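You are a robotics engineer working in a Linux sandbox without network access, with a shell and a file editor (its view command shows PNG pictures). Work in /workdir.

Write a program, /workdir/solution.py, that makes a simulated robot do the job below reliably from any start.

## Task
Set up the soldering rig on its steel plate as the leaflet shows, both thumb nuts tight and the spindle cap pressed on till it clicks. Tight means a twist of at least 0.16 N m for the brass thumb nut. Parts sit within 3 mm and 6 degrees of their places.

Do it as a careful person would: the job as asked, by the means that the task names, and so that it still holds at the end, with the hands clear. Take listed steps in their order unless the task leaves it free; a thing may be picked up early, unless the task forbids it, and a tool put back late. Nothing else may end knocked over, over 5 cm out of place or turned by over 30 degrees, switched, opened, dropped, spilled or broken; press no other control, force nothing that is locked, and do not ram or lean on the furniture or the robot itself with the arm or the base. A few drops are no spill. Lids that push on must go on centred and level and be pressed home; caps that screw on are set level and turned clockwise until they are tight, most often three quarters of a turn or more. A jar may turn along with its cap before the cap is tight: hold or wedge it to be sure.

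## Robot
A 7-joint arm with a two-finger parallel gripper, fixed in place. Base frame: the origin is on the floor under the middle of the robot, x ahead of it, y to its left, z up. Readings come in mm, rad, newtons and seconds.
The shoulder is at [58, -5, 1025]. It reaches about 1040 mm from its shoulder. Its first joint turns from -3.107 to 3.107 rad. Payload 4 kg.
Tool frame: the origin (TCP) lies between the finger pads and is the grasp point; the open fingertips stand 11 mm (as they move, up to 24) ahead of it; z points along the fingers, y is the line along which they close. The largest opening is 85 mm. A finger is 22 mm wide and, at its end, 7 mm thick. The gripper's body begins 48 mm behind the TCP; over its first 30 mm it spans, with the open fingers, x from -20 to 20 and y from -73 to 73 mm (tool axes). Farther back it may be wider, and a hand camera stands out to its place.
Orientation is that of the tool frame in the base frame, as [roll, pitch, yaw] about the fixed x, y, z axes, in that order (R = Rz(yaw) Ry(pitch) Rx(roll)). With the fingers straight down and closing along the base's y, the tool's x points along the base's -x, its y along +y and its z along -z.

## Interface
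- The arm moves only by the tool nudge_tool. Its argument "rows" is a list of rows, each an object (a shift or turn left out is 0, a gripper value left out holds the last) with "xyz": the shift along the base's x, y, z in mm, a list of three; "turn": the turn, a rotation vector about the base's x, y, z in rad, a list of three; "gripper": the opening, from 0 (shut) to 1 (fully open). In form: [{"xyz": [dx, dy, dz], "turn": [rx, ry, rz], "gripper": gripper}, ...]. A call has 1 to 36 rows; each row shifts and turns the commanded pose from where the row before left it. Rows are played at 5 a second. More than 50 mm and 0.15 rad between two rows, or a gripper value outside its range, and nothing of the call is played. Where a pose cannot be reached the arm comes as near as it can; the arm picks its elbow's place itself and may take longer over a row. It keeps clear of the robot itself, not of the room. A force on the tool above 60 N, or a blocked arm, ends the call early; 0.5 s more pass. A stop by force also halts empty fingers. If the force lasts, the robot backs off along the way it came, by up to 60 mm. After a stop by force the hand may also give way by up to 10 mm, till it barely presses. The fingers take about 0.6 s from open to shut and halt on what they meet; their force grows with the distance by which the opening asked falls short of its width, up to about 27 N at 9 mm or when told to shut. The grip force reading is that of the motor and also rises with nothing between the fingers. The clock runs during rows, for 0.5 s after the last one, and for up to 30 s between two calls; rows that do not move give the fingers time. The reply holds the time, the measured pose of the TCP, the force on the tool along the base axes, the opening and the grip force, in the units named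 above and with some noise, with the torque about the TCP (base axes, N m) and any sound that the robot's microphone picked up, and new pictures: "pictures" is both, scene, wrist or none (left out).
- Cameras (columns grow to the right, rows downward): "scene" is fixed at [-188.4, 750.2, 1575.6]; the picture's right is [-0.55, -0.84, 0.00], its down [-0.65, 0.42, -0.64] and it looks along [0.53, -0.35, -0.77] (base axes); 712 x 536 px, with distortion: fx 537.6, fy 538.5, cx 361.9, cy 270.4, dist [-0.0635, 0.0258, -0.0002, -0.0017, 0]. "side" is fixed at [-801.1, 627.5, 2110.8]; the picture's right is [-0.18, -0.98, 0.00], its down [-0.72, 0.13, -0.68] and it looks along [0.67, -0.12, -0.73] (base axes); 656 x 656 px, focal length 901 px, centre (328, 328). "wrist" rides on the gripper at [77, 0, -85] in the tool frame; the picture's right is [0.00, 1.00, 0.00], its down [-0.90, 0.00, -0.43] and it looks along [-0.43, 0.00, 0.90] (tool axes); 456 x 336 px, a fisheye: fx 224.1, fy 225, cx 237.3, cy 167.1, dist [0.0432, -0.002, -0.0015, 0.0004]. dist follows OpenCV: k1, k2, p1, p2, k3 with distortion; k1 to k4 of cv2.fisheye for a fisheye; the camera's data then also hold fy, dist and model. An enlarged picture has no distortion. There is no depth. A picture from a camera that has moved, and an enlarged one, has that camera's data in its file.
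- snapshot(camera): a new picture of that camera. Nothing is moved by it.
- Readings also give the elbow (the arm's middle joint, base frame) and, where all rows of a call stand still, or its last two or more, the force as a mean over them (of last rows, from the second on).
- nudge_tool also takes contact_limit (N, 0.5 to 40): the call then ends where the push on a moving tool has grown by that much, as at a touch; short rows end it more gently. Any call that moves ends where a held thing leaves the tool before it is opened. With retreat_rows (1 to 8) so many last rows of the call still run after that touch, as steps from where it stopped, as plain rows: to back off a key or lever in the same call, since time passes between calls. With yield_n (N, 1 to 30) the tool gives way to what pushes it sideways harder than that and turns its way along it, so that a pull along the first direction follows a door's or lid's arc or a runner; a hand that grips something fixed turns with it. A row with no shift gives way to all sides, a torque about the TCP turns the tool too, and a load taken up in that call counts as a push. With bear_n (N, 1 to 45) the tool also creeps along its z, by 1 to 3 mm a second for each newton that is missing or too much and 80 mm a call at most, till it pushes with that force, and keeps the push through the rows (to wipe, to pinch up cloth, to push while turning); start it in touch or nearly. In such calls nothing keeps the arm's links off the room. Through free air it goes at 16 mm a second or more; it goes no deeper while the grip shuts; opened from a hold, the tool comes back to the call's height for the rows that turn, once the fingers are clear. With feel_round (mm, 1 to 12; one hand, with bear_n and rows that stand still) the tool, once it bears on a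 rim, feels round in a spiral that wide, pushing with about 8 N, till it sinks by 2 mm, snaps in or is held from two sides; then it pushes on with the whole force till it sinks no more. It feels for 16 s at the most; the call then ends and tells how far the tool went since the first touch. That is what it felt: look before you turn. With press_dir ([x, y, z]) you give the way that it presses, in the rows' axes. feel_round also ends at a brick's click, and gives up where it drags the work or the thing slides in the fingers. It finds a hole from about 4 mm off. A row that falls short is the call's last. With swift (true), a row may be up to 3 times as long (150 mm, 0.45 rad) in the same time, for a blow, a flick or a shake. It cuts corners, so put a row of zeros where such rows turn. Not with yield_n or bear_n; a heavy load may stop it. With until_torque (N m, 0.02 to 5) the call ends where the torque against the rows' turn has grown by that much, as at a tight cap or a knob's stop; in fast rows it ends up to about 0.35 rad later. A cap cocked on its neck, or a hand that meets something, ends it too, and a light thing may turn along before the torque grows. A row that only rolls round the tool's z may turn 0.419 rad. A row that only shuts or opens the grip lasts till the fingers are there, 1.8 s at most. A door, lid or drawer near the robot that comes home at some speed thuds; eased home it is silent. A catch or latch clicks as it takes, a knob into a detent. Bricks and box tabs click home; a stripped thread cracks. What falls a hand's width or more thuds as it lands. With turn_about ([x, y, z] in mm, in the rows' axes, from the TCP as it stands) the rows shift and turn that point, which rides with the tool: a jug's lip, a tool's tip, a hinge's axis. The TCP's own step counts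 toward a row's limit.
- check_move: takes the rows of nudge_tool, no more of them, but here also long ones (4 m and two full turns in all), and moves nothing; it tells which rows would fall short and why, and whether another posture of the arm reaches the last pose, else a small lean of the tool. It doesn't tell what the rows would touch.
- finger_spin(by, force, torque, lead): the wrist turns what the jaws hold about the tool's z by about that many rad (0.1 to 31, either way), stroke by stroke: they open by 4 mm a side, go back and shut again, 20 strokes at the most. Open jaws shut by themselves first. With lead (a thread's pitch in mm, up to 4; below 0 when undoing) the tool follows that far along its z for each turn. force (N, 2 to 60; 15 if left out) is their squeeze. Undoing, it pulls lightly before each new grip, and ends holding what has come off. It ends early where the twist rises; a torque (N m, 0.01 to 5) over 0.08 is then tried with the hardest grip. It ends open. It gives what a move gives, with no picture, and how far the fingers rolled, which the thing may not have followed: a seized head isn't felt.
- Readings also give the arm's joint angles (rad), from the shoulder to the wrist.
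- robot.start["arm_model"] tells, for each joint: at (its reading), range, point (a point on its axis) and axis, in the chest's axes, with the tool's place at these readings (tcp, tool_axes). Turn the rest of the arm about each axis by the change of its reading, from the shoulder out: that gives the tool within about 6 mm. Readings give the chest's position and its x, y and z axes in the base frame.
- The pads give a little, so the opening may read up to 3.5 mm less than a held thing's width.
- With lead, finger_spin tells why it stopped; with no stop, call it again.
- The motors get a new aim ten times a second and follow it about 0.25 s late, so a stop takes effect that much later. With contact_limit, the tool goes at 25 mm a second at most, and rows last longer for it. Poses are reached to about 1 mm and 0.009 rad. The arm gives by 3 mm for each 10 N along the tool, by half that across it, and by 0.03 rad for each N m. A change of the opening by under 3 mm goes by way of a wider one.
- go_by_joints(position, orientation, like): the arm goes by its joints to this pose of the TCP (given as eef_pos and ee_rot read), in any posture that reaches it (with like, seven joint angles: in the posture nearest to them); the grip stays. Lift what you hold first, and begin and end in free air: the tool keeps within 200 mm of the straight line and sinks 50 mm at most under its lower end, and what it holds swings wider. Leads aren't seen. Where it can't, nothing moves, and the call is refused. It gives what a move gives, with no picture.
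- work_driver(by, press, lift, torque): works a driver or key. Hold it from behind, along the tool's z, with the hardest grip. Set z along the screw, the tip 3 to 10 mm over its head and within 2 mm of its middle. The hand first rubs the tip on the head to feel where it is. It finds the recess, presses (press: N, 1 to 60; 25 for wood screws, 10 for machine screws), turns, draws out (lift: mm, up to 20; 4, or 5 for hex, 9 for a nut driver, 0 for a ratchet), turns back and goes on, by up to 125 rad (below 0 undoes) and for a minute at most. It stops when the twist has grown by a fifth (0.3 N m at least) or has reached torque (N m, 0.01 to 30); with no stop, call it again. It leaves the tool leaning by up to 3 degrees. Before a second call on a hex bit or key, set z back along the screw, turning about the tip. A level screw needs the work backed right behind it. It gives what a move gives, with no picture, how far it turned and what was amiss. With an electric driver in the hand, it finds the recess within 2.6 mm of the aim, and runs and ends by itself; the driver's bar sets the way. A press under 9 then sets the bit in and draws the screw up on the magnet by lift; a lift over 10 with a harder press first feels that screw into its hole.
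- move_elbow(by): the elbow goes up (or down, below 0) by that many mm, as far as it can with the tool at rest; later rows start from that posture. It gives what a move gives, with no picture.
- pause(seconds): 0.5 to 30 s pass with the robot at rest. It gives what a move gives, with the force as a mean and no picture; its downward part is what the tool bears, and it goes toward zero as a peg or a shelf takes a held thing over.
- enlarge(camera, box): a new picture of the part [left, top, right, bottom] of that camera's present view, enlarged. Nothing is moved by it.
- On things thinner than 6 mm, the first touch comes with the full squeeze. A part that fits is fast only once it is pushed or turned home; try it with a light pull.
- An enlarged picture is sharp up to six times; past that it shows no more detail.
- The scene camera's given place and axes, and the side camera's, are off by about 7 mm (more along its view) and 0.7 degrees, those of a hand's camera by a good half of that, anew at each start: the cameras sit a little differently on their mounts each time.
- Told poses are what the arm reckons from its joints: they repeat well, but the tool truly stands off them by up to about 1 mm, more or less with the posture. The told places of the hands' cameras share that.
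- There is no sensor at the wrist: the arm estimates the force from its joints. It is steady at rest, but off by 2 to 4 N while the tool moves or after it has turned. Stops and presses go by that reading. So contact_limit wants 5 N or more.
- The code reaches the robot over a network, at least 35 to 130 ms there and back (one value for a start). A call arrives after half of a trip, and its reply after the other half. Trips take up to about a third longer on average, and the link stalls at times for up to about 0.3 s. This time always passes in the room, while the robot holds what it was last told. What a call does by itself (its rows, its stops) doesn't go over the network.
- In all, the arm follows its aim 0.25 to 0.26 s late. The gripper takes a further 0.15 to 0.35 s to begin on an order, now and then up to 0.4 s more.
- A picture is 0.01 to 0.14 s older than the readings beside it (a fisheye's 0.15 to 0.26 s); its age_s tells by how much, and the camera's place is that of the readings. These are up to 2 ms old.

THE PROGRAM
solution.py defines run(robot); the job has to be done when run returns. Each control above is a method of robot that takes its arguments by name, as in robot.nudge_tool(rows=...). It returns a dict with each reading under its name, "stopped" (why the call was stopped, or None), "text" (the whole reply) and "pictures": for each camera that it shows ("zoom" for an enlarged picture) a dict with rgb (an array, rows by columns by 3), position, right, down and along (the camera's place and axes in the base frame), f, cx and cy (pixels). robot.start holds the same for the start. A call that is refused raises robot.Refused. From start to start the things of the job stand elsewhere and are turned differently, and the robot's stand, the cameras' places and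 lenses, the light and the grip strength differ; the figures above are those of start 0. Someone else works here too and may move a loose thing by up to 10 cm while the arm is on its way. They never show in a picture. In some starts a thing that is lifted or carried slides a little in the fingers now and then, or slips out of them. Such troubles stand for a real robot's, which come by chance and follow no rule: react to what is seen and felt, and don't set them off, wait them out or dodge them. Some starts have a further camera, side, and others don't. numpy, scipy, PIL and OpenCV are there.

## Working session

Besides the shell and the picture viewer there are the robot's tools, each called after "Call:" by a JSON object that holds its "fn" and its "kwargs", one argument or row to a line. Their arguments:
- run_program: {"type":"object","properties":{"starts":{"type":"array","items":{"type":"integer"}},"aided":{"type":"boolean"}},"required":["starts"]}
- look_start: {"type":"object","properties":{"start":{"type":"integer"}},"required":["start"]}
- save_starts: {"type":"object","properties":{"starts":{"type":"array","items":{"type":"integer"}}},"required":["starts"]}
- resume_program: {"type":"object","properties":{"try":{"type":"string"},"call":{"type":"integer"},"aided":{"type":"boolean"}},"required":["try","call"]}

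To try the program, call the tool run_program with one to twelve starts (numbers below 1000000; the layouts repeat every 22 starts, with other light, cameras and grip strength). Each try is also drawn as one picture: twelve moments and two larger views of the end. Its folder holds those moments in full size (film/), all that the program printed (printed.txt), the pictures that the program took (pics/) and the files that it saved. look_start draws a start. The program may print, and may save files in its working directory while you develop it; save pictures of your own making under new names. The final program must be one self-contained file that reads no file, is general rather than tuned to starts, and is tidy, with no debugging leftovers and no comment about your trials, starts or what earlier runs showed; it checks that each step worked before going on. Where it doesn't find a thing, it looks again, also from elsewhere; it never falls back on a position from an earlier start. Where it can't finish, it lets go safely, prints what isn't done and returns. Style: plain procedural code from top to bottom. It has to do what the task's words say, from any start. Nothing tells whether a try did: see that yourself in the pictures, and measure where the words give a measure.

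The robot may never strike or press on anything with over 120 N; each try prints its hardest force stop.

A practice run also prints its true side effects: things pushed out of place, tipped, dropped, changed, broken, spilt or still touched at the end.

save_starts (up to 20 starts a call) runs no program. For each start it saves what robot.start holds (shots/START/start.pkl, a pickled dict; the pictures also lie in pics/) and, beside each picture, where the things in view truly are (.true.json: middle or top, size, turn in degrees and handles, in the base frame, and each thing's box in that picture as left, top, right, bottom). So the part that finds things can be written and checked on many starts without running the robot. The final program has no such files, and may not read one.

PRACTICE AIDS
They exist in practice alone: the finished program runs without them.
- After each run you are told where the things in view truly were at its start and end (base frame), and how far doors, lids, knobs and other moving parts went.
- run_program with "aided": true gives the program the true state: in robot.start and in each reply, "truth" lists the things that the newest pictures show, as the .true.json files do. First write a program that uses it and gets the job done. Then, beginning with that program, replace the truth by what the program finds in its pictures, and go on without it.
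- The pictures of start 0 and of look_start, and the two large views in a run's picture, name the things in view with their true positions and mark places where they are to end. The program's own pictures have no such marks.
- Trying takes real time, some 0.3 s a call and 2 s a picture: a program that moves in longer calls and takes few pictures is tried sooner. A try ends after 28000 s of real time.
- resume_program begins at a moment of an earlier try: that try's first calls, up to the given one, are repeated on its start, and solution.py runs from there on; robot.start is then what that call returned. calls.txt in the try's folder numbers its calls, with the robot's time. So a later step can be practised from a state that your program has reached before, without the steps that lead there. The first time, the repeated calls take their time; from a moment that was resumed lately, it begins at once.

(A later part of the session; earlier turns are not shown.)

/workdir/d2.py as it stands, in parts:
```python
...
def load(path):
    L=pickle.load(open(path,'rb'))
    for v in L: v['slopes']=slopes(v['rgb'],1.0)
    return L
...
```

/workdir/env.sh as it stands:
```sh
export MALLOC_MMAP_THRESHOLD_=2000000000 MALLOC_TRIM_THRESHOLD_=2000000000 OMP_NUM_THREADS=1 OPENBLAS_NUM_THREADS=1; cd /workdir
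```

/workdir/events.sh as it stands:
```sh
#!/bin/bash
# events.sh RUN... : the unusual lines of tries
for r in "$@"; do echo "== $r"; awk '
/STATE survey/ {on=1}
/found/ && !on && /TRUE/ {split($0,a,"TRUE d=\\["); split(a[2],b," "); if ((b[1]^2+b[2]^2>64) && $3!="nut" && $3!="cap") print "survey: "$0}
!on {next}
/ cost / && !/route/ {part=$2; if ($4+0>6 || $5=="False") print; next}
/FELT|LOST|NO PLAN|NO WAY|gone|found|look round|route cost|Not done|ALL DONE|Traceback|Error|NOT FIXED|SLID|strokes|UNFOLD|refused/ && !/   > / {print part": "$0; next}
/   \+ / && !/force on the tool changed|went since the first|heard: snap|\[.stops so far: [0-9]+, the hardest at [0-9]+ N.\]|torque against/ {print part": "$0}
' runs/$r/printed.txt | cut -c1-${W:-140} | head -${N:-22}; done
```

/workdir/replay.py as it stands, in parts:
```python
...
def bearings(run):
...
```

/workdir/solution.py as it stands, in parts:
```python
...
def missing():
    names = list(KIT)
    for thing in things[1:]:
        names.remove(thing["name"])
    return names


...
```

Call:
{"fn": "run_program", "kwargs": {
  "starts": [51,56,54,57,58,59,60,61,62,63,44,45],
  "aided": true
}}

```text
start 51: the program ran to its end; ended at 1731 s after 564 calls; force stops 0; side effects: none; picture: runs/026_start51/film.png
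truly, at the start (base frame, mm): steel base plate middle [375.0, 488.0, 765.0], turned -45.0 degrees; green carrier plate middle [252.0, 398.0, 758.0], turned -41.0 degrees; blue repair board middle [213.0, 645.0, 758.0], turned -45.0 degrees; black spacer middle [94.0, 491.0, 749.0], turned -40.0 degrees; red toe clamp middle [142.0, 629.0, 757.0], turned -45.0 degrees; black spacer middle [217.0, 780.0, 749.0], turned 165.0 degrees; red toe clamp middle [193.0, 578.0, 757.0], turned -45.0 degrees; reel spindle middle [151.0, 784.0, 767.0], turned -98.0 degrees; blue solder spool middle [349.0, 269.0, 754.0], turned 61.0 degrees; square steel dish middle [285.0, 699.0, 746.0], turned -153.0 degrees; yellow tip sponge middle [351.0, 865.0, 749.0], turned -84.0 degrees; brass wool tin middle [456.0, 169.0, 755.0], turned -6.0 degrees; shut flux jar middle [565.0, 186.0, 760.0], turned -125.0 degrees; grey iron cradle middle [566.0, 359.0, 757.0], turned -68.0 degrees; cordless iron middle [487.0, 284.0, 749.0], turned 163.0 degrees; brass thumb nut middle [29.0, 598.0, 746.0], turned -167.0 degrees
truly, at the end (base frame, mm): steel base plate middle [375.0, 488.0, 765.0], turned -45.0 degrees; green carrier plate middle [314.0, 480.0, 773.0], turned 135.0 degrees; blue repair board middle [314.0, 480.0, 776.0], turned -45.0 degrees; black spacer middle [357.0, 437.0, 760.0], turned 50.0 degrees; red toe clamp middle [353.0, 442.0, 779.0], turned -45.0 degrees; black spacer middle [270.0, 525.0, 760.0], turned -140.0 degrees; red toe clamp middle [275.0, 519.0, 779.0], turned 133.0 degrees; reel spindle middle [404.0, 396.0, 781.0], turned -48.0 degrees; blue solder spool middle [405.0, 397.0, 782.0], turned -83.0 degrees; square steel dish middle [331.0, 563.0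, 757.0], turned -135.0 degrees; yellow tip sponge middle [331.0, 561.0, 763.0], turned -135.0 degrees; brass wool tin middle [385.0, 509.0, 766.0], turned -109.0 degrees; shut flux jar middle [434.0, 460.0, 771.0], turned -59.0 degrees; grey iron cradle middle [452.0, 512.0, 768.0], turned 136.0 degrees; cordless iron middle [426.0, 537.0, 786.0], turned -44.0 degrees; brass thumb nut middle [270.0, 524.0, 789.0], turned 102.0 degrees

start 56: the program did not end by itself; ended at 17 s after 24 calls; force stops 0; side effects: none; picture: runs/026_start56/film.png
truly, at the start (base frame, mm): steel base plate middle [316.0, 462.0, 765.0], turned 135.0 degrees; green carrier plate middle [158.0, 343.0, 758.0], turned -47.0 degrees; blue repair board middle [143.0, 574.0, 758.0], turned -45.0 degrees; black spacer middle [-47.0, 473.0, 749.0], turned 27.0 degrees; red toe clamp middle [71.0, 558.0, 757.0], turned -45.0 degrees; black spacer middle [312.0, 638.0, 749.0], turned -85.0 degrees; red toe clamp middle [122.0, 507.0, 757.0], turned -45.0 degrees; reel spindle middle [189.0, 651.0, 767.0], turned 23.0 degrees; blue solder spool middle [335.0, 243.0, 754.0], turned -171.0 degrees; square steel dish middle [178.0, 744.0, 746.0], turned -132.0 degrees; yellow tip sponge middle [107.0, 687.0, 749.0], turned -140.0 degrees; brass wool tin middle [465.0, 246.0, 755.0], turned -63.0 degrees; shut flux jar middle [589.0, 180.0, 760.0], turned -140.0 degrees; grey iron cradle middle [655.0, 372.0, 757.0], turned -75.0 degrees; cordless iron middle [345.0, 120.0, 749.0], turned -37.0 degrees; brass thumb nut middle [-49.0, 548.0, 746.0], turned -79.0 degrees
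truly, at the end (base frame, mm): steel base plate middle [316.0, 462.0, 765.0], turned 135.0 degrees; green carrier plate middle [158.0, 343.0, 758.0], turned -47.0 degrees; blue repair board middle [143.0, 574.0, 758.0], turned -45.0 degrees; black spacer middle [-47.0, 473.0, 749.0], turned 27.0 degrees; red toe clamp middle [71.0, 558.0, 757.0], turned -45.0 degrees; black spacer middle [312.0, 638.0, 749.0], turned -85.0 degrees; red toe clamp middle [122.0, 507.0, 757.0], turned -45.0 degrees; reel spindle middle [189.0, 651.0, 767.0], turned 23.0 degrees; blue solder spool middle [335.0, 243.0, 754.0], turned -171.0 degrees; square steel dish middle [178.0, 744.0, 746.0], turned -132.0 degrees; yellow tip sponge middle [107.0, 687.0, 749.0], turned -140.0 degrees; brass wool tin middle [465.0, 246.0, 755.0], turned -63.0 degrees; shut flux jar middle [589.0, 180.0, 760.0], turned -140.0 degrees; grey iron cradle middle [655.0, 372.0, 757.0], turned -75.0 degrees; cordless iron middle [345.0, 120.0, 749.0], turned -37.0 degrees; brass thumb nut middle [-49.0, 548.0, 746.0], turned -79.0 degrees
[24] plate [314.72 462.92 739.75] 135.45 0.25 0.26

start 54: the program ran to its end; ended at 1220 s after 511 calls; force stops 0; side effects: none; picture: runs/026_start54/film.png
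truly, at the start (base frame, mm): steel base plate middle [343.0, 370.0, 765.0], turned -48.0 degrees; green carrier plate middle [265.0, 241.0, 758.0], turned -49.0 degrees; blue repair board middle [178.0, 539.0, 758.0], turned -45.0 degrees; black spacer middle [149.0, 357.0, 749.0], turned 141.0 degrees; red toe clamp middle [107.0, 523.0, 757.0], turned -45.0 degrees; black spacer middle [-26.0, 508.0, 749.0], turned -77.0 degrees; red toe clamp middle [158.0, 472.0, 757.0], turned -45.0 degrees; reel spindle middle [222.0, 749.0, 767.0], turned 118.0 degrees; blue solder spool middle [385.0, 170.0, 754.0], turned -46.0 degrees; square steel dish middle [335.0, 582.0, 746.0], turned -40.0 degrees; yellow tip sponge middle [206.0, 690.0, 749.0], turned 143.0 degrees; brass wool tin middle [546.0, 364.0, 755.0], turned -164.0 degrees; shut flux jar middle [592.0, 274.0, 760.0], turned -77.0 degrees; grey iron cradle middle [724.0, 373.0, 757.0], turned -119.0 degrees; cordless iron middle [467.0, 123.0, 749.0], turned -153.0 degrees; brass thumb nut middle [47.0, 402.0, 746.0], turned 77.0 degrees
truly, at the end (base frame, mm): steel base plate middle [343.0, 370.0, 765.0], turned -48.0 degrees; green carrier plate middle [282.0, 366.0, 773.0], turned 132.0 degrees; blue repair board middle [282.0, 366.0, 777.0], turned -48.0 degrees; black spacer middle [324.0, 320.0, 760.0], turned 93.0 degrees; red toe clamp middle [245.0, 406.0, 779.0], turned 132.0 degrees; black spacer middle [241.0, 412.0, 760.0], turned -123.0 degrees; red toe clamp middle [319.0, 326.0, 779.0], turned -48.0 degrees; reel spindle middle [369.0, 277.0, 781.0], turned -45.0 degrees; blue solder spool middle [369.0, 278.0, 782.0], turned -173.0 degrees; square steel dish middle [303.0, 447.0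, 757.0], turned -48.0 degrees; yellow tip sponge middle [302.0, 447.0, 763.0], turned -48.0 degrees; brass wool tin middle [354.0, 391.0, 766.0], turned -102.0 degrees; shut flux jar middle [401.0, 340.0, 771.0], turned 170.0 degrees; grey iron cradle middle [421.0, 391.0, 768.0], turned -47.0 degrees; cordless iron middle [396.0, 418.0, 786.0], turned -47.0 degrees; brass thumb nut middle [324.0, 320.0, 789.0], turned -35.0 degrees

start 57: the program ran to its end; ended at 1530 s after 530 calls; force stops 0; side effects: none; picture: runs/026_start57/film.png
truly, at the start (base frame, mm): steel base plate middle [369.0, 404.0, 765.0], turned -46.0 degrees; green carrier plate middle [272.0, 302.0, 758.0], turned -49.0 degrees; blue repair board middle [204.0, 583.0, 758.0], turned -44.0 degrees; black spacer middle [65.0, 621.0, 749.0], turned -43.0 degrees; red toe clamp middle [133.0, 566.0, 757.0], turned -44.0 degrees; black spacer middle [209.0, 273.0, 749.0], turned -177.0 degrees; red toe clamp middle [184.0, 515.0, 757.0], turned -44.0 degrees; reel spindle middle [306.0, 572.0, 767.0], turned 21.0 degrees; blue solder spool middle [455.0, 227.0, 754.0], turned 40.0 degrees; square steel dish middle [243.0, 664.0, 746.0], turned 38.0 degrees; yellow tip sponge middle [394.0, 716.0, 749.0], turned 49.0 degrees; brass wool tin middle [533.0, 58.0, 755.0], turned -79.0 degrees; shut flux jar middle [581.0, 380.0, 760.0], turned 56.0 degrees; grey iron cradle middle [658.0, 281.0, 757.0], turned -77.0 degrees; cordless iron middle [493.0, 135.0, 749.0], turned -120.0 degrees; brass thumb nut middle [57.0, 494.0, 754.0], turned 11.0 degrees
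truly, at the end (base frame, mm): steel base plate middle [369.0, 404.0, 765.0], turned -46.0 degrees; green carrier plate middle [308.0, 397.0, 773.0], turned 134.0 degrees; blue repair board middle [308.0, 397.0, 777.0], turned -46.0 degrees; black spacer middle [265.0, 441.0, 760.0], turned -88.0 degrees; red toe clamp middle [269.0, 437.0, 779.0], turned 134.0 degrees; black spacer middle [351.0, 353.0, 760.0], turned 137.0 degrees; red toe clamp middle [347.0, 358.0, 779.0], turned -46.0 degrees; reel spindle middle [397.0, 311.0, 781.0], turned -24.0 degrees; blue solder spool middle [397.0, 312.0, 782.0], turned -88.0 degrees; square steel dish middle [326.0, 480.0, 757.0], turned 44.0 degrees; yellow tip sponge middle [326.0, 479.0, 763.0], turned 134.0 degrees; brass wool tin middle [379.0, 425.0, 766.0], turned -60.0 degrees; shut flux jar middle [428.0, 375.0, 771.0], turned -89.0 degrees; grey iron cradle middle [447.0, 427.0, 768.0], turned 134.0 degrees; cordless iron middle [421.0, 452.0, 786.0], turned -46.0 degrees; brass thumb nut middle [351.0, 353.0, 789.0], turned -61.0 degrees

start 58: the program ran to its end; ended at 788 s after 337 calls; force stops 0; side effects: none; picture: runs/026_start58/film.png
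truly, at the start (base frame, mm): steel base plate middle [410.0, 382.0, 765.0], turned -45.0 degrees; green carrier plate middle [294.0, 270.0, 758.0], turned -50.0 degrees; blue repair board middle [249.0, 539.0, 758.0], turned -45.0 degrees; black spacer middle [283.0, 695.0, 749.0], turned 30.0 degrees; red toe clamp middle [177.0, 523.0, 757.0], turned -45.0 degrees; black spacer middle [311.0, 572.0, 749.0], turned 11.0 degrees; red toe clamp middle [228.0, 472.0, 757.0], turned -45.0 degrees; reel spindle middle [105.0, 629.0, 767.0], turned -92.0 degrees; blue solder spool middle [407.0, 181.0, 754.0], turned 97.0 degrees; square steel dish middle [375.0, 644.0, 746.0], turned -62.0 degrees; yellow tip sponge middle [429.0, 572.0, 749.0], turned 107.0 degrees; brass wool tin middle [513.0, 13.0, 755.0], turned -64.0 degrees; shut flux jar middle [602.0, 297.0, 760.0], turned 150.0 degrees; grey iron cradle middle [760.0, 240.0, 757.0], turned 80.0 degrees; cordless iron middle [588.0, 123.0, 749.0], turned -165.0 degrees; brass thumb nut middle [65.0, 432.0, 746.0], turned -173.0 degrees
truly, at the end (base frame, mm): steel base plate middle [410.0, 382.0, 765.0], turned -45.0 degrees; green carrier plate middle [323.0, 319.0, 751.0], turned 132.0 degrees; blue repair board middle [249.0, 539.0, 758.0], turned -45.0 degrees; black spacer middle [393.0, 332.0, 760.0], turned 75.0 degrees; red toe clamp middle [177.0, 523.0, 757.0], turned -45.0 degrees; black spacer middle [306.0, 419.0, 760.0], turned -33.0 degrees; red toe clamp middle [228.0, 472.0, 757.0], turned -45.0 degrees; reel spindle middle [105.0, 629.0, 767.0], turned -92.0 degrees; blue solder spool middle [407.0, 181.0, 754.0], turned 97.0 degrees; square steel dish middle [375.0, 644.0, 746.0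], turned -62.0 degrees; yellow tip sponge middle [429.0, 572.0, 749.0], turned 107.0 degrees; brass wool tin middle [513.0, 13.0, 755.0], turned -64.0 degrees; shut flux jar middle [602.0, 297.0, 760.0], turned 150.0 degrees; grey iron cradle middle [760.0, 240.0, 757.0], turned 80.0 degrees; cordless iron middle [588.0, 123.0, 749.0], turned -165.0 degrees; brass thumb nut middle [65.0, 432.0, 746.0], turned -173.0 degrees

start 59: the program ran to its end; ended at 2069 s after 761 calls; force stops 0; side effects: none; picture: runs/026_start59/film.png
truly, at the start (base frame, mm): steel base plate middle [378.0, 474.0, 765.0], turned 135.0 degrees; green carrier plate middle [259.0, 368.0, 758.0], turned -48.0 degrees; blue repair board middle [213.0, 645.0, 758.0], turned -45.0 degrees; black spacer middle [156.0, 468.0, 749.0], turned -50.0 degrees; red toe clamp middle [142.0, 629.0, 757.0], turned -45.0 degrees; black spacer middle [463.0, 576.0, 749.0], turned 108.0 degrees; red toe clamp middle [193.0, 578.0, 757.0], turned -45.0 degrees; reel spindle middle [344.0, 698.0, 767.0], turned -135.0 degrees; blue solder spool middle [472.0, 299.0, 754.0], turned 22.0 degrees; square steel dish middle [19.0, 615.0, 746.0], turned -66.0 degrees; yellow tip sponge middle [324.0, 833.0, 749.0], turned -76.0 degrees; brass wool tin middle [675.0, 390.0, 755.0], turned 41.0 degrees; shut flux jar middle [572.0, 411.0, 760.0], turned -174.0 degrees; grey iron cradle middle [521.0, 125.0, 757.0], turned -139.0 degrees; cordless iron middle [515.0, 229.0, 749.0], turned 52.0 degrees; brass thumb nut middle [130.0, 438.0, 746.0], turned 136.0 degrees
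truly, at the end (base frame, mm): steel base plate middle [378.0, 475.0, 765.0], turned 135.0 degrees; green carrier plate middle [440.0, 482.0, 773.0], turned -45.0 degrees; blue repair board middle [440.0, 482.0, 776.0], turned 135.0 degrees; black spacer middle [483.0, 438.0, 760.0], turned -51.0 degrees; red toe clamp middle [478.0, 443.0, 779.0], turned -45.0 degrees; black spacer middle [395.0, 526.0, 760.0], turned 9.0 degrees; red toe clamp middle [401.0, 521.0, 779.0], turned 135.0 degrees; reel spindle middle [344.0, 698.0, 767.0], turned -135.0 degrees; blue solder spool middle [472.0, 299.0, 754.0], turned 22.0 degrees; square steel dish middle [422.0, 400.0, 757.0], turned 135.0 degrees; yellow tip sponge middle [423.0, 401.0, 763.0], turned 134.0 degrees; brass wool tin middle [369.0, 453.0, 766.0], turned -5.0 degrees; shut flux jar middle [320.0, 503.0, 771.0], turned -119.0 degrees; grey iron cradle middle [301.0, 451.0, 768.0], turned 135.0 degrees; cordless iron middle [515.0, 229.0, 749.0], turned 52.0 degrees; brass thumb nut middle [396.0, 525.0, 789.0], turned -123.0 degrees

start 60: the program ran to its end; ended at 1421 s after 500 calls; force stops 2, the hardest at 60 N; side effects: none; picture: runs/026_start60/film.png
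truly, at the start (base frame, mm): steel base plate middle [594.0, 39.0, 765.0], turned -174.0 degrees; green carrier plate middle [390.0, 35.0, 758.0], turned -90.0 degrees; blue repair board middle [544.0, 316.0, 758.0], turned -90.0 degrees; black spacer middle [663.0, 170.0, 749.0], turned 76.0 degrees; red toe clamp middle [482.0, 355.0, 757.0], turned -90.0 degrees; black spacer middle [726.0, 252.0, 749.0], turned -175.0 degrees; red toe clamp middle [482.0, 283.0, 757.0], turned -90.0 degrees; reel spindle middle [420.0, 461.0, 767.0], turned 167.0 degrees; blue solder spool middle [518.0, 207.0, 754.0], turned 85.0 degrees; square steel dish middle [655.0, 234.0, 746.0], turned -72.0 degrees; yellow tip sponge middle [750.0, 399.0, 749.0], turned -91.0 degrees; brass wool tin middle [653.0, -162.0, 755.0], turned -92.0 degrees; shut flux jar middle [738.0, -131.0, 760.0], turned 40.0 degrees; grey iron cradle middle [544.0, -147.0, 757.0], turned 11.0 degrees; cordless iron middle [399.0, -181.0, 749.0], turned 110.0 degrees; brass thumb nut middle [668.0, 338.0, 746.0], turned 109.0 degrees
truly, at the end (base frame, mm): steel base plate middle [594.0, 39.0, 765.0], turned -174.0 degrees; green carrier plate middle [628.0, 91.0, 773.0], turned 6.0 degrees; blue repair board middle [628.0, 91.0, 777.0], turned -174.0 degrees; black spacer middle [566.0, 85.0, 760.0], turned -178.0 degrees; red toe clamp middle [682.0, 97.0, 779.0], turned 5.0 degrees; black spacer middle [689.0, 97.0, 760.0], turned 167.0 degrees; red toe clamp middle [573.0, 85.0, 779.0], turned -174.0 degrees; reel spindle middle [420.0, 461.0, 767.0], turned 167.0 degrees; blue solder spool middle [518.0, 207.0, 754.0], turned 85.0 degrees; square steel dish middle [680.0, 26.0, 757.0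], turned 96.0 degrees; yellow tip sponge middle [750.0, 399.0, 749.0], turned -91.0 degrees; brass wool tin middle [605.0, 19.0, 766.0], turned 74.0 degrees; shut flux jar middle [535.0, 11.0, 771.0], turned 101.0 degrees; grey iron cradle middle [564.0, -36.0, 768.0], turned 6.0 degrees; cordless iron middle [399.0, -181.0, 749.0], turned 110.0 degrees; brass thumb nut middle [689.0, 97.0, 789.0], turned -161.0 degrees

start 61: the program ran to its end; ended at 1541 s after 529 calls; force stops 0; side effects: none; picture: runs/026_start61/film.png
truly, at the start (base frame, mm): steel base plate middle [538.0, 391.0, 765.0], turned -45.0 degrees; green carrier plate middle [405.0, 313.0, 758.0], turned -44.0 degrees; blue repair board middle [379.0, 537.0, 758.0], turned -47.0 degrees; black spacer middle [245.0, 634.0, 749.0], turned -100.0 degrees; red toe clamp middle [307.0, 524.0, 757.0], turned -47.0 degrees; black spacer middle [409.0, 627.0, 749.0], turned -60.0 degrees; red toe clamp middle [356.0, 471.0, 757.0], turned -47.0 degrees; reel spindle middle [502.0, 637.0, 767.0], turned -57.0 degrees; blue solder spool middle [526.0, 178.0, 754.0], turned 97.0 degrees; square steel dish middle [332.0, 677.0, 746.0], turned 173.0 degrees; yellow tip sponge middle [552.0, 573.0, 749.0], turned -178.0 degrees; brass wool tin middle [802.0, 344.0, 755.0], turned -163.0 degrees; shut flux jar middle [613.0, 212.0, 760.0], turned -43.0 degrees; grey iron cradle middle [692.0, 142.0, 757.0], turned -143.0 degrees; cordless iron middle [746.0, 258.0, 749.0], turned 136.0 degrees; brass thumb nut middle [205.0, 576.0, 746.0], turned 154.0 degrees
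truly, at the end (base frame, mm): steel base plate middle [538.0, 391.0, 765.0], turned -45.0 degrees; green carrier plate middle [476.0, 384.0, 773.0], turned 136.0 degrees; blue repair board middle [476.0, 384.0, 776.0], turned -45.0 degrees; black spacer middle [433.0, 427.0, 760.0], turned -162.0 degrees; red toe clamp middle [516.0, 345.0, 779.0], turned -44.0 degrees; black spacer middle [522.0, 340.0, 760.0], turned -23.0 degrees; red toe clamp middle [438.0, 421.0, 779.0], turned 136.0 degrees; reel spindle middle [568.0, 300.0, 781.0], turned 24.0 degrees; blue solder spool middle [568.0, 301.0, 782.0], turned -27.0 degrees; square steel dish middle [494.0, 466.0, 757.0], turned 135.0 degrees; yellow tip sponge middle [494.0, 466.0, 763.0], turned -135.0 degrees; brass wool tin middle [548.0, 412.0, 766.0], turned 172.0 degrees; shut flux jar middle [597.0, 364.0, 771.0], turned -148.0 degrees; grey iron cradle middle [616.0, 416.0, 768.0], turned 135.0 degrees; cordless iron middle [589.0, 442.0, 786.0], turned -45.0 degrees; brass thumb nut middle [521.0, 340.0, 789.0], turned 178.0 degrees

start 62: the program did not end by itself; ended at 16 s after 24 calls; force stops 0; side effects: none; picture: runs/026_start62/film.png
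truly, at the start (base frame, mm): steel base plate middle [462.0, 330.0, 765.0], turned -49.0 degrees; green carrier plate middle [330.0, 230.0, 758.0], turned -44.0 degrees; blue repair board middle [295.0, 482.0, 758.0], turned -44.0 degrees; black spacer middle [232.0, 594.0, 749.0], turned -31.0 degrees; red toe clamp middle [224.0, 465.0, 757.0], turned -44.0 degrees; black spacer middle [342.0, 525.0, 749.0], turned 108.0 degrees; red toe clamp middle [275.0, 414.0, 757.0], turned -44.0 degrees; reel spindle middle [175.0, 573.0, 767.0], turned 68.0 degrees; blue solder spool middle [705.0, 103.0, 754.0], turned -96.0 degrees; square steel dish middle [357.0, 673.0, 746.0], turned -87.0 degrees; yellow tip sponge middle [425.0, 561.0, 749.0], turned -160.0 degrees; brass wool tin middle [674.0, 326.0, 755.0], turned 136.0 degrees; shut flux jar middle [515.0, 135.0, 760.0], turned -49.0 degrees; grey iron cradle middle [825.0, 326.0, 757.0], turned -125.0 degrees; cordless iron middle [612.0, 208.0, 749.0], turned 66.0 degrees; brass thumb nut middle [83.0, 496.0, 746.0], turned -108.0 degrees
truly, at the end (base frame, mm): steel base plate middle [462.0, 330.0, 765.0], turned -49.0 degrees; green carrier plate middle [330.0, 230.0, 758.0], turned -44.0 degrees; blue repair board middle [295.0, 482.0, 758.0], turned -44.0 degrees; black spacer middle [232.0, 594.0, 749.0], turned -31.0 degrees; red toe clamp middle [224.0, 465.0, 757.0], turned -44.0 degrees; black spacer middle [342.0, 525.0, 749.0], turned 108.0 degrees; red toe clamp middle [275.0, 414.0, 757.0], turned -44.0 degrees; reel spindle middle [175.0, 573.0, 767.0], turned 68.0 degrees; blue solder spool middle [705.0, 103.0, 754.0], turned -96.0 degrees; square steel dish middle [357.0, 673.0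, 746.0], turned -87.0 degrees; yellow tip sponge middle [425.0, 561.0, 749.0], turned -160.0 degrees; brass wool tin middle [674.0, 326.0, 755.0], turned 136.0 degrees; shut flux jar middle [515.0, 135.0, 760.0], turned -49.0 degrees; grey iron cradle middle [825.0, 326.0, 757.0], turned -125.0 degrees; cordless iron middle [612.0, 208.0, 749.0], turned 66.0 degrees; brass thumb nut middle [83.0, 496.0, 746.0], turned -108.0 degrees
[24] plate [462.64 331.42 740.16] -48.54 0.25 0.28

start 63: the program did not end by itself; ended at 16 s after 24 calls; force stops 0; side effects: none; picture: runs/026_start63/film.png
truly, at the start (base frame, mm): steel base plate middle [293.0, 480.0, 765.0], turned -49.0 degrees; green carrier plate middle [183.0, 368.0, 758.0], turned -50.0 degrees; blue repair board middle [122.0, 630.0, 758.0], turned -41.0 degrees; black spacer middle [21.0, 521.0, 757.0], turned 101.0 degrees; red toe clamp middle [52.0, 609.0, 757.0], turned -41.0 degrees; black spacer middle [320.0, 698.0, 749.0], turned -161.0 degrees; red toe clamp middle [106.0, 562.0, 757.0], turned -41.0 degrees; reel spindle middle [296.0, 804.0, 767.0], turned 43.0 degrees; blue solder spool middle [481.0, 167.0, 754.0], turned -87.0 degrees; square steel dish middle [450.0, 542.0, 746.0], turned 117.0 degrees; yellow tip sponge middle [222.0, 831.0, 749.0], turned -28.0 degrees; brass wool tin middle [694.0, 354.0, 755.0], turned 144.0 degrees; shut flux jar middle [177.0, 691.0, 760.0], turned -87.0 degrees; grey iron cradle middle [672.0, 442.0, 757.0], turned 16.0 degrees; cordless iron middle [526.0, 352.0, 749.0], turned -134.0 degrees; brass thumb nut middle [248.0, 705.0, 746.0], turned -125.0 degrees
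truly, at the end (base frame, mm): steel base plate middle [293.0, 480.0, 765.0], turned -49.0 degrees; green carrier plate middle [183.0, 368.0, 758.0], turned -50.0 degrees; blue repair board middle [122.0, 630.0, 758.0], turned -41.0 degrees; black spacer middle [21.0, 521.0, 757.0], turned 101.0 degrees; red toe clamp middle [52.0, 609.0, 757.0], turned -41.0 degrees; black spacer middle [320.0, 698.0, 749.0], turned -161.0 degrees; red toe clamp middle [106.0, 562.0, 757.0], turned -41.0 degrees; reel spindle middle [296.0, 804.0, 767.0], turned 43.0 degrees; blue solder spool middle [481.0, 167.0, 754.0], turned -87.0 degrees; square steel dish middle [450.0, 542.0, 746.0], turned 117.0 degrees; yellow tip sponge middle [222.0, 831.0, 749.0], turned -28.0 degrees; brass wool tin middle [694.0, 354.0, 755.0], turned 144.0 degrees; shut flux jar middle [177.0, 691.0, 760.0], turned -87.0 degrees; grey iron cradle middle [672.0, 442.0, 757.0], turned 16.0 degrees; cordless iron middle [526.0, 352.0, 749.0], turned -134.0 degrees; brass thumb nut middle [248.0, 705.0, 746.0], turned -125.0 degrees
[24] plate [291.91 480.46 739.61] -49.06 0.33 0.34

start 44: the program ran to its end; ended at 1533 s after 500 calls; force stops 0; side effects: none; picture: runs/026_start44/film.png
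truly, at the start (base frame, mm): steel base plate middle [410.0, 453.0, 765.0], turned -45.0 degrees; green carrier plate middle [311.0, 327.0, 758.0], turned -48.0 degrees; blue repair board middle [249.0, 610.0, 758.0], turned -45.0 degrees; black spacer middle [202.0, 718.0, 749.0], turned 55.0 degrees; red toe clamp middle [177.0, 593.0, 757.0], turned -45.0 degrees; black spacer middle [172.0, 677.0, 749.0], turned 147.0 degrees; red toe clamp middle [228.0, 542.0, 757.0], turned -45.0 degrees; reel spindle middle [208.0, 385.0, 767.0], turned 151.0 degrees; blue solder spool middle [445.0, 182.0, 754.0], turned 123.0 degrees; square steel dish middle [341.0, 680.0, 746.0], turned 35.0 degrees; yellow tip sponge middle [119.0, 643.0, 749.0], turned -147.0 degrees; brass wool tin middle [697.0, 263.0, 755.0], turned 23.0 degrees; shut flux jar middle [626.0, 308.0, 760.0], turned 31.0 degrees; grey iron cradle middle [742.0, 358.0, 757.0], turned -106.0 degrees; cordless iron middle [551.0, 158.0, 749.0], turned 32.0 degrees; brass thumb nut middle [526.0, 291.0, 746.0], turned 174.0 degrees
truly, at the end (base frame, mm): steel base plate middle [410.0, 453.0, 765.0], turned -45.0 degrees; green carrier plate middle [349.0, 446.0, 773.0], turned 135.0 degrees; blue repair board middle [349.0, 446.0, 777.0], turned -45.0 degrees; black spacer middle [305.0, 490.0, 760.0], turned 97.0 degrees; red toe clamp middle [310.0, 485.0, 779.0], turned 135.0 degrees; black spacer middle [393.0, 402.0, 760.0], turned 104.0 degrees; red toe clamp middle [388.0, 407.0, 779.0], turned -45.0 degrees; reel spindle middle [439.0, 361.0, 781.0], turned 106.0 degrees; blue solder spool middle [439.0, 362.0, 782.0], turned -2.0 degrees; square steel dish middle [366.0, 528.0, 757.0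], turned 45.0 degrees; yellow tip sponge middle [366.0, 528.0, 763.0], turned -45.0 degrees; brass wool tin middle [419.0, 474.0, 766.0], turned -73.0 degrees; shut flux jar middle [469.0, 425.0, 771.0], turned -79.0 degrees; grey iron cradle middle [487.0, 477.0, 768.0], turned -45.0 degrees; cordless iron middle [461.0, 502.0, 786.0], turned -45.0 degrees; brass thumb nut middle [305.0, 490.0, 789.0], turned 10.0 degrees

start 45: the program ran to its end; ended at 1436 s after 491 calls; force stops 0; side effects: none; picture: runs/026_start45/film.png
truly, at the start (base frame, mm): steel base plate middle [413.0, 369.0, 765.0], turned -43.0 degrees; green carrier plate middle [312.0, 272.0, 758.0], turned -44.0 degrees; blue repair board middle [253.0, 508.0, 758.0], turned -53.0 degrees; black spacer middle [90.0, 572.0, 749.0], turned 122.0 degrees; red toe clamp middle [180.0, 502.0, 757.0], turned -53.0 degrees; black spacer middle [298.0, 606.0, 749.0], turned -140.0 degrees; red toe clamp middle [223.0, 444.0, 757.0], turned -53.0 degrees; reel spindle middle [359.0, 598.0, 767.0], turned 69.0 degrees; blue solder spool middle [498.0, 54.0, 754.0], turned -60.0 degrees; square steel dish middle [321.0, 711.0, 746.0], turned -8.0 degrees; yellow tip sponge middle [186.0, 641.0, 749.0], turned -22.0 degrees; brass wool tin middle [403.0, 171.0, 755.0], turned 55.0 degrees; shut flux jar middle [747.0, 250.0, 760.0], turned 99.0 degrees; grey iron cradle middle [550.0, 432.0, 757.0], turned 142.0 degrees; cordless iron middle [611.0, 252.0, 749.0], turned -120.0 degrees; brass thumb nut middle [422.0, 569.0, 746.0], turned -165.0 degrees
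truly, at the end (base frame, mm): steel base plate middle [413.0, 368.0, 765.0], turned -43.0 degrees; green carrier plate middle [353.0, 359.0, 773.0], turned 137.0 degrees; blue repair board middle [353.0, 359.0, 776.0], turned -43.0 degrees; black spacer middle [308.0, 402.0, 760.0], turned 78.0 degrees; red toe clamp middle [393.0, 321.0, 779.0], turned -43.0 degrees; black spacer middle [398.0, 317.0, 760.0], turned 177.0 degrees; red toe clamp middle [312.0, 396.0, 779.0], turned 137.0 degrees; reel spindle middle [446.0, 278.0, 781.0], turned 27.0 degrees; blue solder spool middle [445.0, 278.0, 782.0], turned -172.0 degrees; square steel dish middle [367.0, 441.0, 757.0], turned -43.0 degrees; yellow tip sponge middle [367.0, 442.0, 763.0], turned 47.0 degrees; brass wool tin middle [422.0, 390.0, 766.0], turned -54.0 degrees; shut flux jar middle [474.0, 342.0, 771.0], turned 26.0 degrees; grey iron cradle middle [490.0, 395.0, 768.0], turned -42.0 degrees; cordless iron middle [463.0, 419.0, 786.0], turned -42.0 degrees; brass thumb nut middle [307.0, 402.0, 789.0], turned 80.0 degrees
```

```bash
. /workdir/env.sh; ls -la runs/026_start56 runs/026_start62 | head -30; tail -5 runs/026_start56/printed.txt; tail -3 runs/026_start56/calls.txt | cut -c1-200; free -m; cat /sys/fs/cgroup/memory.max /sys/fs/cgroup/memory.events /sys/fs/cgroup/memory.peak 2>/dev/null; dmesg 2>/dev/null | tail -5
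```

```text
runs/026_start56:
total 1264
drwxr-xr-x  4 agent agent    4096 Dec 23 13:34 .
drwxr-xr-x 72 agent agent    4096 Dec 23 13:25 ..
-rw-r--r--  1 agent agent     432 Jan  1  1970 calls.txt
drwxr-xr-x  2 agent agent    4096 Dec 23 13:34 film
-rw-r--r--  1 agent agent 1177454 Jan  1  1970 film.png
drwxr-xr-x  2 agent agent    4096 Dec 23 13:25 pics
-rw-r--r--  1 agent agent      51 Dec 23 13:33 printed.txt
-rw-r--r--  1 agent agent   87672 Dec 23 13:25 solution.py

runs/026_start62:
total 1172
drwxr-xr-x  4 agent agent    4096 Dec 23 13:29 .
drwxr-xr-x 72 agent agent    4096 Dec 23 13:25 ..
-rw-r--r--  1 agent agent     429 Jan  1  1970 calls.txt
drwxr-xr-x  2 agent agent    4096 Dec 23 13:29 film
-rw-r--r--  1 agent agent 1084088 Jan  1  1970 film.png
drwxr-xr-x  2 agent agent    4096 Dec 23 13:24 pics
-rw-r--r--  1 agent agent      51 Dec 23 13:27 printed.txt
-rw-r--r--  1 agent agent   87672 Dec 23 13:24 solution.py
[24] plate [314.72 462.92 739.75] 135.45 0.25 0.26
22 14.8 s enlarge
23 16.7 s nudge_tool
24 16.9 s enlarge
               total        used        free      shared  buff/cache   available
Mem:            3984         348        3008          13         859        3636
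Swap:              0           0           0
```

```bash
. /workdir/env.sh; N=30 ./events.sh 026_start{58,59,60}; N=12 ./events.sh 026_start{51,54,57,61,44,45}
```

```text
== 026_start58
carrier: [97]   up or down SLID 0.25 0.53 [ 0.1  -0.01 -3.53]
carrier: [99]    + nudge_tool ['stopped in row 5: the held thing left the tool; the commanded pose is now the measured one']
carrier: [100]   LOST 0.0
carrier: [125] look round 0.55
carrier: [125] found carrier [321.9  318.81 750.57] 0.0 0.11 0.11 TRUE d=[ 1.1  0.2 -4.1] tilt=13/0
carrier: [125] carrier NO PLAN 79.63 [321.9  318.81 750.57] TRUE d=[ 1.1  0.2 -4.1] tilt=13/0
carrier: [132] found carrier [322.69 318.06 746.25] 12.22 0.28 0.17 TRUE d=[1.  1.6 0.4] tilt=13/12
carrier: [132] carrier NO PLAN inf [322.69 318.06 746.25] TRUE d=[1.  1.6 0.4] tilt=13/12
carrier: [139] found carrier [322.95 317.86 746.2 ] 11.89 0.28 0.18 TRUE d=[0.7 1.8 0.4] tilt=13/12
carrier: [164] look round 0.55
carrier: [189] look round 0.6
carrier: [214] look round 0.56
carrier: [214] found carrier [321.92 314.86 740.01] 0.0 0.11 0.06 TRUE d=[1.1 4.1 6.5] tilt=13/0
carrier: [214] carrier NO PLAN 162.01 [321.92 314.86 740.01] TRUE d=[1.1 4.1 6.5] tilt=13/0
carrier: [221] found carrier [322.65 318.   746.35] 11.37 0.28 0.09 TRUE d=[0.9 1.7 0.2] tilt=13/11
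carrier: [221] carrier NO PLAN inf [322.65 318.   746.35] TRUE d=[0.9 1.7 0.2] tilt=13/11
carrier: [253] look round 0.56
carrier: [278] look round 0.55
carrier: [303] look round 0.61
carrier: [328] look round 0.56
carrier: [328] found carrier [322.01 314.77 740.12] 0.0 0.11 0.06 TRUE d=[1.  4.2 6.4] tilt=13/0
carrier: [328] carrier NO PLAN 162.01 [322.01 314.77 740.12] TRUE d=[1.  4.2 6.4] tilt=13/0
carrier: Not done: carrier, board, clamp, clamp, nut, nut, cradle, dish, jar, tin, sponge, spindle, spool, cap, iron
== 026_start59
carrier: [106]   FELT [0.41 0.44 0.48] [ 0.4 -2.8  1.2]
[188] nut cost 5.58 False gap 6 pick [-174.07   10.     -0.  ] place [-287.52   10.      0.  ]
nut: [196] found nut [383.87 665.93 739.97] 0.0 0.31 0.31 TRUE d=[-253.9 -227.9   -0.3] tilt=0/0
cradle: [322] look round 0.56
cradle: [322] found dish [420.24 399.11 748.37] 9.61 0.07 0.07 TRUE d=[-400.4  215.3   -8.5] tilt=0/10
dish: [355] look round 0.56
dish: [355] found dish [420.82 399.85 750.25] 0.01 0.06 0.06 TRUE d=[-401.8  215.2  -10.5] tilt=0/0
dish: [388] look round 0.57
dish: [388] found dish [ 19.6  613.86 739.55] 0.0 0.13 0.06 TRUE d=[-0.6  1.1  0.2] tilt=0/0
dish: [396] found dish [ 18.8  614.61 739.54] 0.0 0.2 0.1 TRUE d=[0.2 0.4 0.2] tilt=0/0
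[467] sponge cost 21.63 True gap 6 pick [-328.93  -40.      0.  ] place [ -3.24 -39.99   0.  ]
[478] sponge cost 21.61 True gap 6 pick [-328.7  -40.    -0. ] place [ -3.24 -39.99   0.  ]
[489] sponge cost 24.95 True gap 6 pick [-148.61   45.      0.  ] place [-274.01   45.      0.02]
sponge: [518]   up or down SLID 0.78 0.81 [0.39 0.27 4.32]
sponge: [518]   NOT FIXED True
sponge: [551] look round 0.57
sponge: [576] look round 0.56
sponge: [576] found sponge [251.19 396.45 774.45] 89.1 0.08 0.06 TRUE d=[177.9  10.1 -11.6] tilt=0/89
[576] sponge cost 10.51 False gap 6 pick [-23.8  -39.1    0.26] place [-127.94   50.      0.  ]
sponge: [609] look round 0.56
sponge: [634] look round 0.55
sponge: [659] look round 0.58
sponge: [684] look round 0.56
sponge: [709] look round 0.56
sponge: [734] look round 0.55
sponge: [759] look round 0.57
sponge: Not done: sponge, spindle, spool, cap, iron
== 026_start60
spacer: [80]   FELT [-0.89  0.51 -0.53] [-0.7 -1.   1.4]
cradle: [248]   route cost 2269.02 True
dish: [285]   up or down SLID 0.63 0.65 [-0.12  0.33 -1.  ]
[350] sponge cost 50.11 True gap 3 pick [-31.57 -20.    -0.  ] place [-87.51 -20.02   0.01]
[360] sponge cost 50.09 True gap 3 pick [-31.82 -20.    -0.  ] place [-87.51 -20.02   0.01]
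[371] sponge cost 51.4 True gap 3 pick [-31.84 -40.    -0.  ] place [-87.77 -40.02   0.01]
[382] sponge cost 53.21 True gap 3 pick [-211.81   30.      0.  ] place [-86.62  29.98   0.01]
[393] sponge cost 53.21 True gap 3 pick [-211.75   30.      0.  ] place [-86.62  29.98   0.01]
[404] sponge cost 50.09 True gap 3 pick [-31.69 -20.    -0.  ] place [-87.51 -20.02   0.01]
[415] sponge cost 50.09 True gap 3 pick [-31.72 -20.    -0.  ] place [-87.51 -20.02   0.01]
[426] sponge cost 52.05 True gap 3 pick [-31.91 -45.01  -0.  ] place [-87.85 -45.02   0.01]
[437] sponge cost 52.05 True gap 3 pick [-31.59 -45.01  -0.  ] place [-87.85 -45.02   0.01]
sponge: [444]    + nudge_tool ['stops so far: 1, the hardest at 60 N', 'stopped in row 3: the force on the tool passed its limit at 60 N (th
[445] sponge cost 52.05 True gap 3 pick [-31.68 -45.01  -0.  ] place [-87.85 -45.02   0.01]
[456] sponge cost 49.87 True gap 3 pick [-211.5    25.01    0.  ] place [-86.66  24.98   0.01]
[467] sponge cost 50.08 True gap 3 pick [-31.69 -20.01  -0.  ] place [-87.51 -20.02   0.01]
[478] sponge cost 41.43 True gap 3 pick [-31.93 -45.01  -0.  ] place [-87.85 -45.02   0.01]
sponge: [485]    + nudge_tool ['stops so far: 2, the hardest at 60 N', 'stopped in row 3: the force on the tool passed its limit at 60 N (th
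[486] sponge cost 52.05 True gap 3 pick [-31.74 -45.01  -0.  ] place [-87.85 -45.02   0.01]
sponge: Not done: sponge, spindle, spool, cap, iron
== 026_start51
spacer: [80]   FELT [-0.2 -0.1  0.1] [0.1 0.3 1.1]
carrier: [107]   FELT [ 0.27 -0.07  1.32] [-0.5 -0.1 -0.7]
clamp: [161]   FELT [ 0.24 -0.07  1.54] [-0.8  2.   7.2]
nut: [215]   FELT [ 0.24 -0.13 -0.12] [-2.9  5.7  9.6]
[223] nut cost 5.48 False gap 6 pick [-137.08   10.      0.  ] place [-95.46  10.     0.  ]
nut: [231] found nut [155.98 706.59 740.74] 0.0 0.42 0.42 TRUE d=[ 114.  -181.6   41.9] tilt=0/0
tin: [376]   FELT [0.97 1.22 1.29] [-7.7 -5.5  8.5]
sponge: [394]   route cost 1285.25 True
cap: [508] look round 0.59
cap: [508] found cap [543.9  309.56 739.88] 0.0 0.64 0.64 
iron: ALL DONE 396.686154837
== 026_start54
clamp: [158]   FELT [-0.65 -0.67 -0.15] [-0.4 -0.2  0.4]
[218] nut cost 5.5 False gap 6 pick [-71.92 -10.     0.  ] place [-313.27  -10.     -0.  ]
iron: ALL DONE 302.674074038
== 026_start57
carrier: [106]   FELT [-0.42 -0.8   0.47] [0.7 0.3 0.5]
clamp: [185]   FELT [-0.51  1.29 -0.01] [-2.4 -1.1  1.2]
dish: [308] look round 0.5
dish: [308] found dish [336.05 677.38 739.95] 0.0 0.21 0.21 TRUE d=[ 2.  -1.4 -0.2] tilt=0/0
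dish: [316] found dish [339.07 676.41 739.27] 0.0 0.2 0.2 TRUE d=[-1.1 -0.4  0.5] tilt=0/0
jar: [348]   up or down SLID 0.63 0.67 [-0.11  0.56 -1.61]
jar: [353]   up or down SLID 0.63 0.67 [ 0.41 -0.4  -1.66]
iron: ALL DONE 455.692028312
== 026_start61
carrier: [106]   FELT [-0.74 -0.21 -0.17] [0.9 0.3 0.2]
clamp: [159]   FELT [ 0.8  -1.56 -0.27] [-0.3  0.6  2.2]
nut: [234]    + nudge_tool ['stopped in row 12: the held thing left the tool; the commanded pose is now the measured one']
nut: [235]   LOST 0.0
nut: [260] look round 0.59
nut: [260] found nut [360.74 501.83 747.86] 0.0 0.41 0.41 TRUE d=[ 1.3 -1.8 -0.2] tilt=0/0
iron: [519]   up or down SLID 0.68 0.7 [-0.11  0.16 -1.26]
iron: ALL DONE 333.698822201
== 026_start44
spacer: [38] found spacer [218.84 766.68 740.  ] 0.0 0.42 0.42 TRUE d=[ 1.2 -0.7 -0. ] tilt=0/0
carrier: [115]   FELT [-0.39  0.32  0.08] [ 1.3 -2.3  0. ]
clamp: [168]   FELT [-0.38 -0.39  0.56] [ 1.   0.  -0.1]
nut: [222]   FELT [-0.3   1.14  0.6 ] [ 1.  -0.2  0.6]
iron: ALL DONE 306.630993921
== 026_start45
carrier: [106]   FELT [-0.01 -1.29  0.83] [ 1.9 -0.7 -0.8]
nut: [212]   FELT [-0.42  0.88 -1.21] [-5.1 10.3  5.3]
nut: [221]   route cost 1205.63 True
cradle: [252]   route cost 1238.1 True
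iron: ALL DONE 337.878234393
```

```bash
. /workdir/env.sh; for r in runs/026_*; do echo $r $(date -r $r/solution.py +%H:%M) $(date -r $r/printed.txt +%H:%M) $(date -r $r/film +%H:%M); done; cat > d43.py <<'EOF'
from replay import *
import resource
d2.say=lambda *a:None
def rss(): return resource.getrusage(resource.RUSAGE_SELF).ru_maxrss//1024
for fn in ('calibrate','best_plate','map_room','candidates'):
    def mk(f,fn):
        def g(*a,**k):
            t=time.time(); r=f(*a,**k); print(fn,a[1] if fn=='candidates' else '',round(time.time()-t,1),rss(),end=' | ',flush=True); return r
        return g
    setattr(d2,fn,mk(getattr(d2,fn),fn))
print(rss())
lay,S=bearings(sys.argv[1]); print(S[0]['rgb'].shape, missing())
EOF
unset MALLOC_MMAP_THRESHOLD_ MALLOC_TRIM_THRESHOLD_; python d43.py 026_start56
```

```text
runs/026_start44 13:24 14:26 14:27
runs/026_start45 13:24 14:26 14:27
runs/026_start51 13:25 14:33 14:34
runs/026_start54 13:25 14:19 14:20
runs/026_start56 13:25 13:33 13:34
runs/026_start57 13:24 14:30 14:30
runs/026_start58 13:25 14:06 14:07
runs/026_start59 13:24 14:58 14:59
runs/026_start60 13:24 14:21 14:21
runs/026_start61 13:24 14:24 14:26
runs/026_start62 13:24 13:27 13:29
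runs/026_start63 13:24 13:30 13:31
86
calibrate  0.4 197 | candidates plate 54.8 375 | best_plate  54.8 375 | calibrate  2.9 375 | map_room  11.1 641 | candidates spacer 5.2 641 | candidates carrier 6.4 641 | candidates board 6.5 641 | candidates clamp 5.2 641 | candidates nut 5.2 641 | candidates cradle 15.1 641 | candidates dish 11.2 641 | candidates jar 9.0 641 | candidates tin 3.5 641 | candidates sponge 3.5 641 | candidates spindle 7.3 641 | candidates spool 3.8 641 | candidates cap 4.0 641 | candidates iron 17.4 641 | map_room  10.4 742 | candidates tin 37.8 742 | candidates tin 3.3 742 | candidates spindle 50.9 742 | candidates spindle 7.8 742 | map_room  25.3 762 | (456, 456, 3) []
```

```bash
. /workdir/env.sh; for r in runs/02[246]_*; do awk '/ cost /&&!/route/{p=$2} /placed/&&p=="sponge"{print prev; print} {prev=$0}' $r/printed.txt | cut -c1-150; done; python - <<'EOF'
import json,glob
j=json.load(open(sorted(glob.glob('shots/0/pics/*scene.true.json'))[0]))
for t in (j if isinstance(j,list) else j.values()):
    if 'sponge' in str(t) or 'dish' in str(t): print(str(t)[:900])
EOF
```

```text
[409]   rig [-0.33  0.5   0.04] [-0.    0.01  0.02] 0.63 TRUE d=[ 0.1  1.6 -0.8] tilt=0/0
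[410]   placed [-0.04  0.13  0.65] [-0.34 -0.28  0.02] 0.52 [0.8  0.67] TRUE d=[-0.7  1.4  1.8] tilt=0/0
[556]   rig [-0.03  0.1   0.63] [-0.    0.01 -0.06] 0.69 TRUE d=[ 0.2 -0.6 -1.7] tilt=0/0
[557]   placed [-0.3   0.64  0.83] [-0.38 -0.47  0.03] 0.63 [0.83 0.83] TRUE d=[ 0.4 -0.4  0.6] tilt=0/1
[507]   rig [-0.17  0.14  0.26] [-0.01 -0.01 -0.24] 0.58 TRUE d=[ 1.1 -0.2 -0.8] tilt=0/0
[508]   placed [-0.12  0.55  1.  ] [-0.41 -0.35  0.62] 0.4 [0.73 0.57] TRUE d=[ 0.4 -0.8  1.4] tilt=0/1
[402]   rig [ 0.06 -0.21  0.31] [ 0.01 -0.02 -0.12] 0.67 TRUE d=[ 0.4  1.6 -1.3] tilt=0/0
[403]   placed [-0.05  0.34  0.82] [-0.34 -0.29  0.31] 0.45 [0.79 0.52] TRUE d=[-0.6  1.1  1.2] tilt=0/0
[373]   rig [0.11 0.22 0.27] [ 0.    0.01 -0.13] 0.68 TRUE d=[-1.4 -0.8 -1.8] tilt=0/0
[374]   placed [0.25 0.05 0.27] [-0.22 -0.24  0.26] 0.57 [0.85 0.65] TRUE d=[-1.6 -0.5  1.1] tilt=0/0
[572]   rig [ 0.56  0.42 -0.22] [ 0.02 -0.02  0.1 ] 0.68 TRUE d=[-1.4 -0.7 -1. ] tilt=0/0
[573]   placed [ 0.38 -0.05  0.48] [-0.09  0.2  -0.74] 0.58 [0.9  0.51] TRUE d=[-1.   0.7  1.7] tilt=0/0
[400]   rig [-0.57 -0.23  0.44] [-0.01 -0.02  0.13] 0.53 TRUE d=[-0.2 -0.7 -0.9] tilt=0/0
[401]   placed [1.34 1.18 1.08] [ 1.01 -0.67  1.39] 0.61 [0.82 0.82] TRUE d=[-1.4 -2.5  1.3] tilt=0/1
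[448]   rig [0.08 0.04 0.66] [-0.01  0.02 -0.36] 0.63 TRUE d=[ 0.1 -1.  -1.3] tilt=0/0
[449]   placed [0.05 0.2  0.21] [ 0.65  0.37 -0.19] 0.41 [0.77 0.47] TRUE d=[ 1.1 -1.2  1.7] tilt=0/1
[390]   up or down 0.88 0.46 [-0.38  0.31 10.58]
[390]   placed [ 0.42 -0.04  0.52] [-0.33 -0.24  0.36] 0.51 [0.83 0.55] TRUE d=[ 0.2 -1.   0.5] tilt=0/0
[381]   up or down 0.87 0.46 [-1.13  0.57  9.67]
[381]   placed [0.06 0.44 0.61] [-0.26 -0.34  0.68] 0.48 [0.82 0.5 ] TRUE d=[-1.7 -0.2  1. ] tilt=0/0
[409]   up or down 0.89 0.77 [-2.26 -1.68  1.28]
[409]   placed [1.26 0.31 1.57] [ 0.83 -0.71  0.69] 0.61 [0.82 0.82] TRUE d=[-1.5 -1.8  0.9] tilt=0/1
[401]   up or down 0.82 0.45 [ 0.52 -0.22  9.89]
[401]   placed [-0.14 -0.25  1.29] [-0.72 -0.51 -0.19] 0.52 [0.77 0.76] TRUE d=[-1.2  1.2  1.7] tilt=0/1
[413]   up or down 0.84 0.74 [-0.58 -0.17  3.44]
[413]   placed [0.07 0.12 0.93] [-0.13 -0.25  0.32] 0.52 [0.8  0.65] TRUE d=[-0.9 -0.5  1.6] tilt=0/0
[518]   up or down SLID 0.78 0.81 [0.39 0.27 4.32]
[518]   placed [0.58 0.48 5.58] [-0.49  0.07 -0.01] 0.54 [0.82 0.65] TRUE d=[ 0.2  1.  -2.5] tilt=0/0
[419]   up or down 0.93 0.84 [0.38 0.5  4.08]
[419]   placed [0.46 0.02 0.1 ] [ 0.14  0.03 -0.16] 0.56 [0.89 0.5 ] TRUE d=[ 0.8 -0.8  1.6] tilt=0/0
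[{'name': 'steel base plate', 'centre': [410.0, 453.0, 765.0], 'size': [240.0, 176.0, 51.0], 'yaw': -45.0, 'tilt': 0, 'foot_top_z': [740.0, 791.0], 'box': [268, 231, 383, 340]}, {'name': 'green carrier plate', 'centre': [311.0, 327.0, 758.0], 'size': [150.0, 56.0, 9.0], 'yaw': -48.0, 'tilt': 0, 'foot_top_z': [754.0, 763.0], 'box': [387, 253, 432, 319]}, {'name': 'blue repair board', 'centre': [249.0, 610.0, 758.0], 'size': [92.0, 49.0, 3.0], 'yaw': -45.0, 'tilt': 0, 'foot_top_z': [756.0, 759.0], 'box': [276, 353, 319, 406]}, {'name': 'black spacer', 'centre': [202.0, 718.0, 749.0], 'size': [16.0, 16.0, 18.0], 'yaw': 55.0, 'tilt': 0, 'foot_top_z': [740.0, 758.0], 'box': [248, 428, 260, 442]}, {'name': 'red toe clamp', 'centre': [177.0, 593.0, 757.0], 'size': [32.0, 14.0, 8.0], 'yaw': -45.0, 'tilt': 0, 'foot_top_z': [753.0, 761.0], 'box': [321, 396, 334, 417]}, {'name': 'black spacer', 'ce
```

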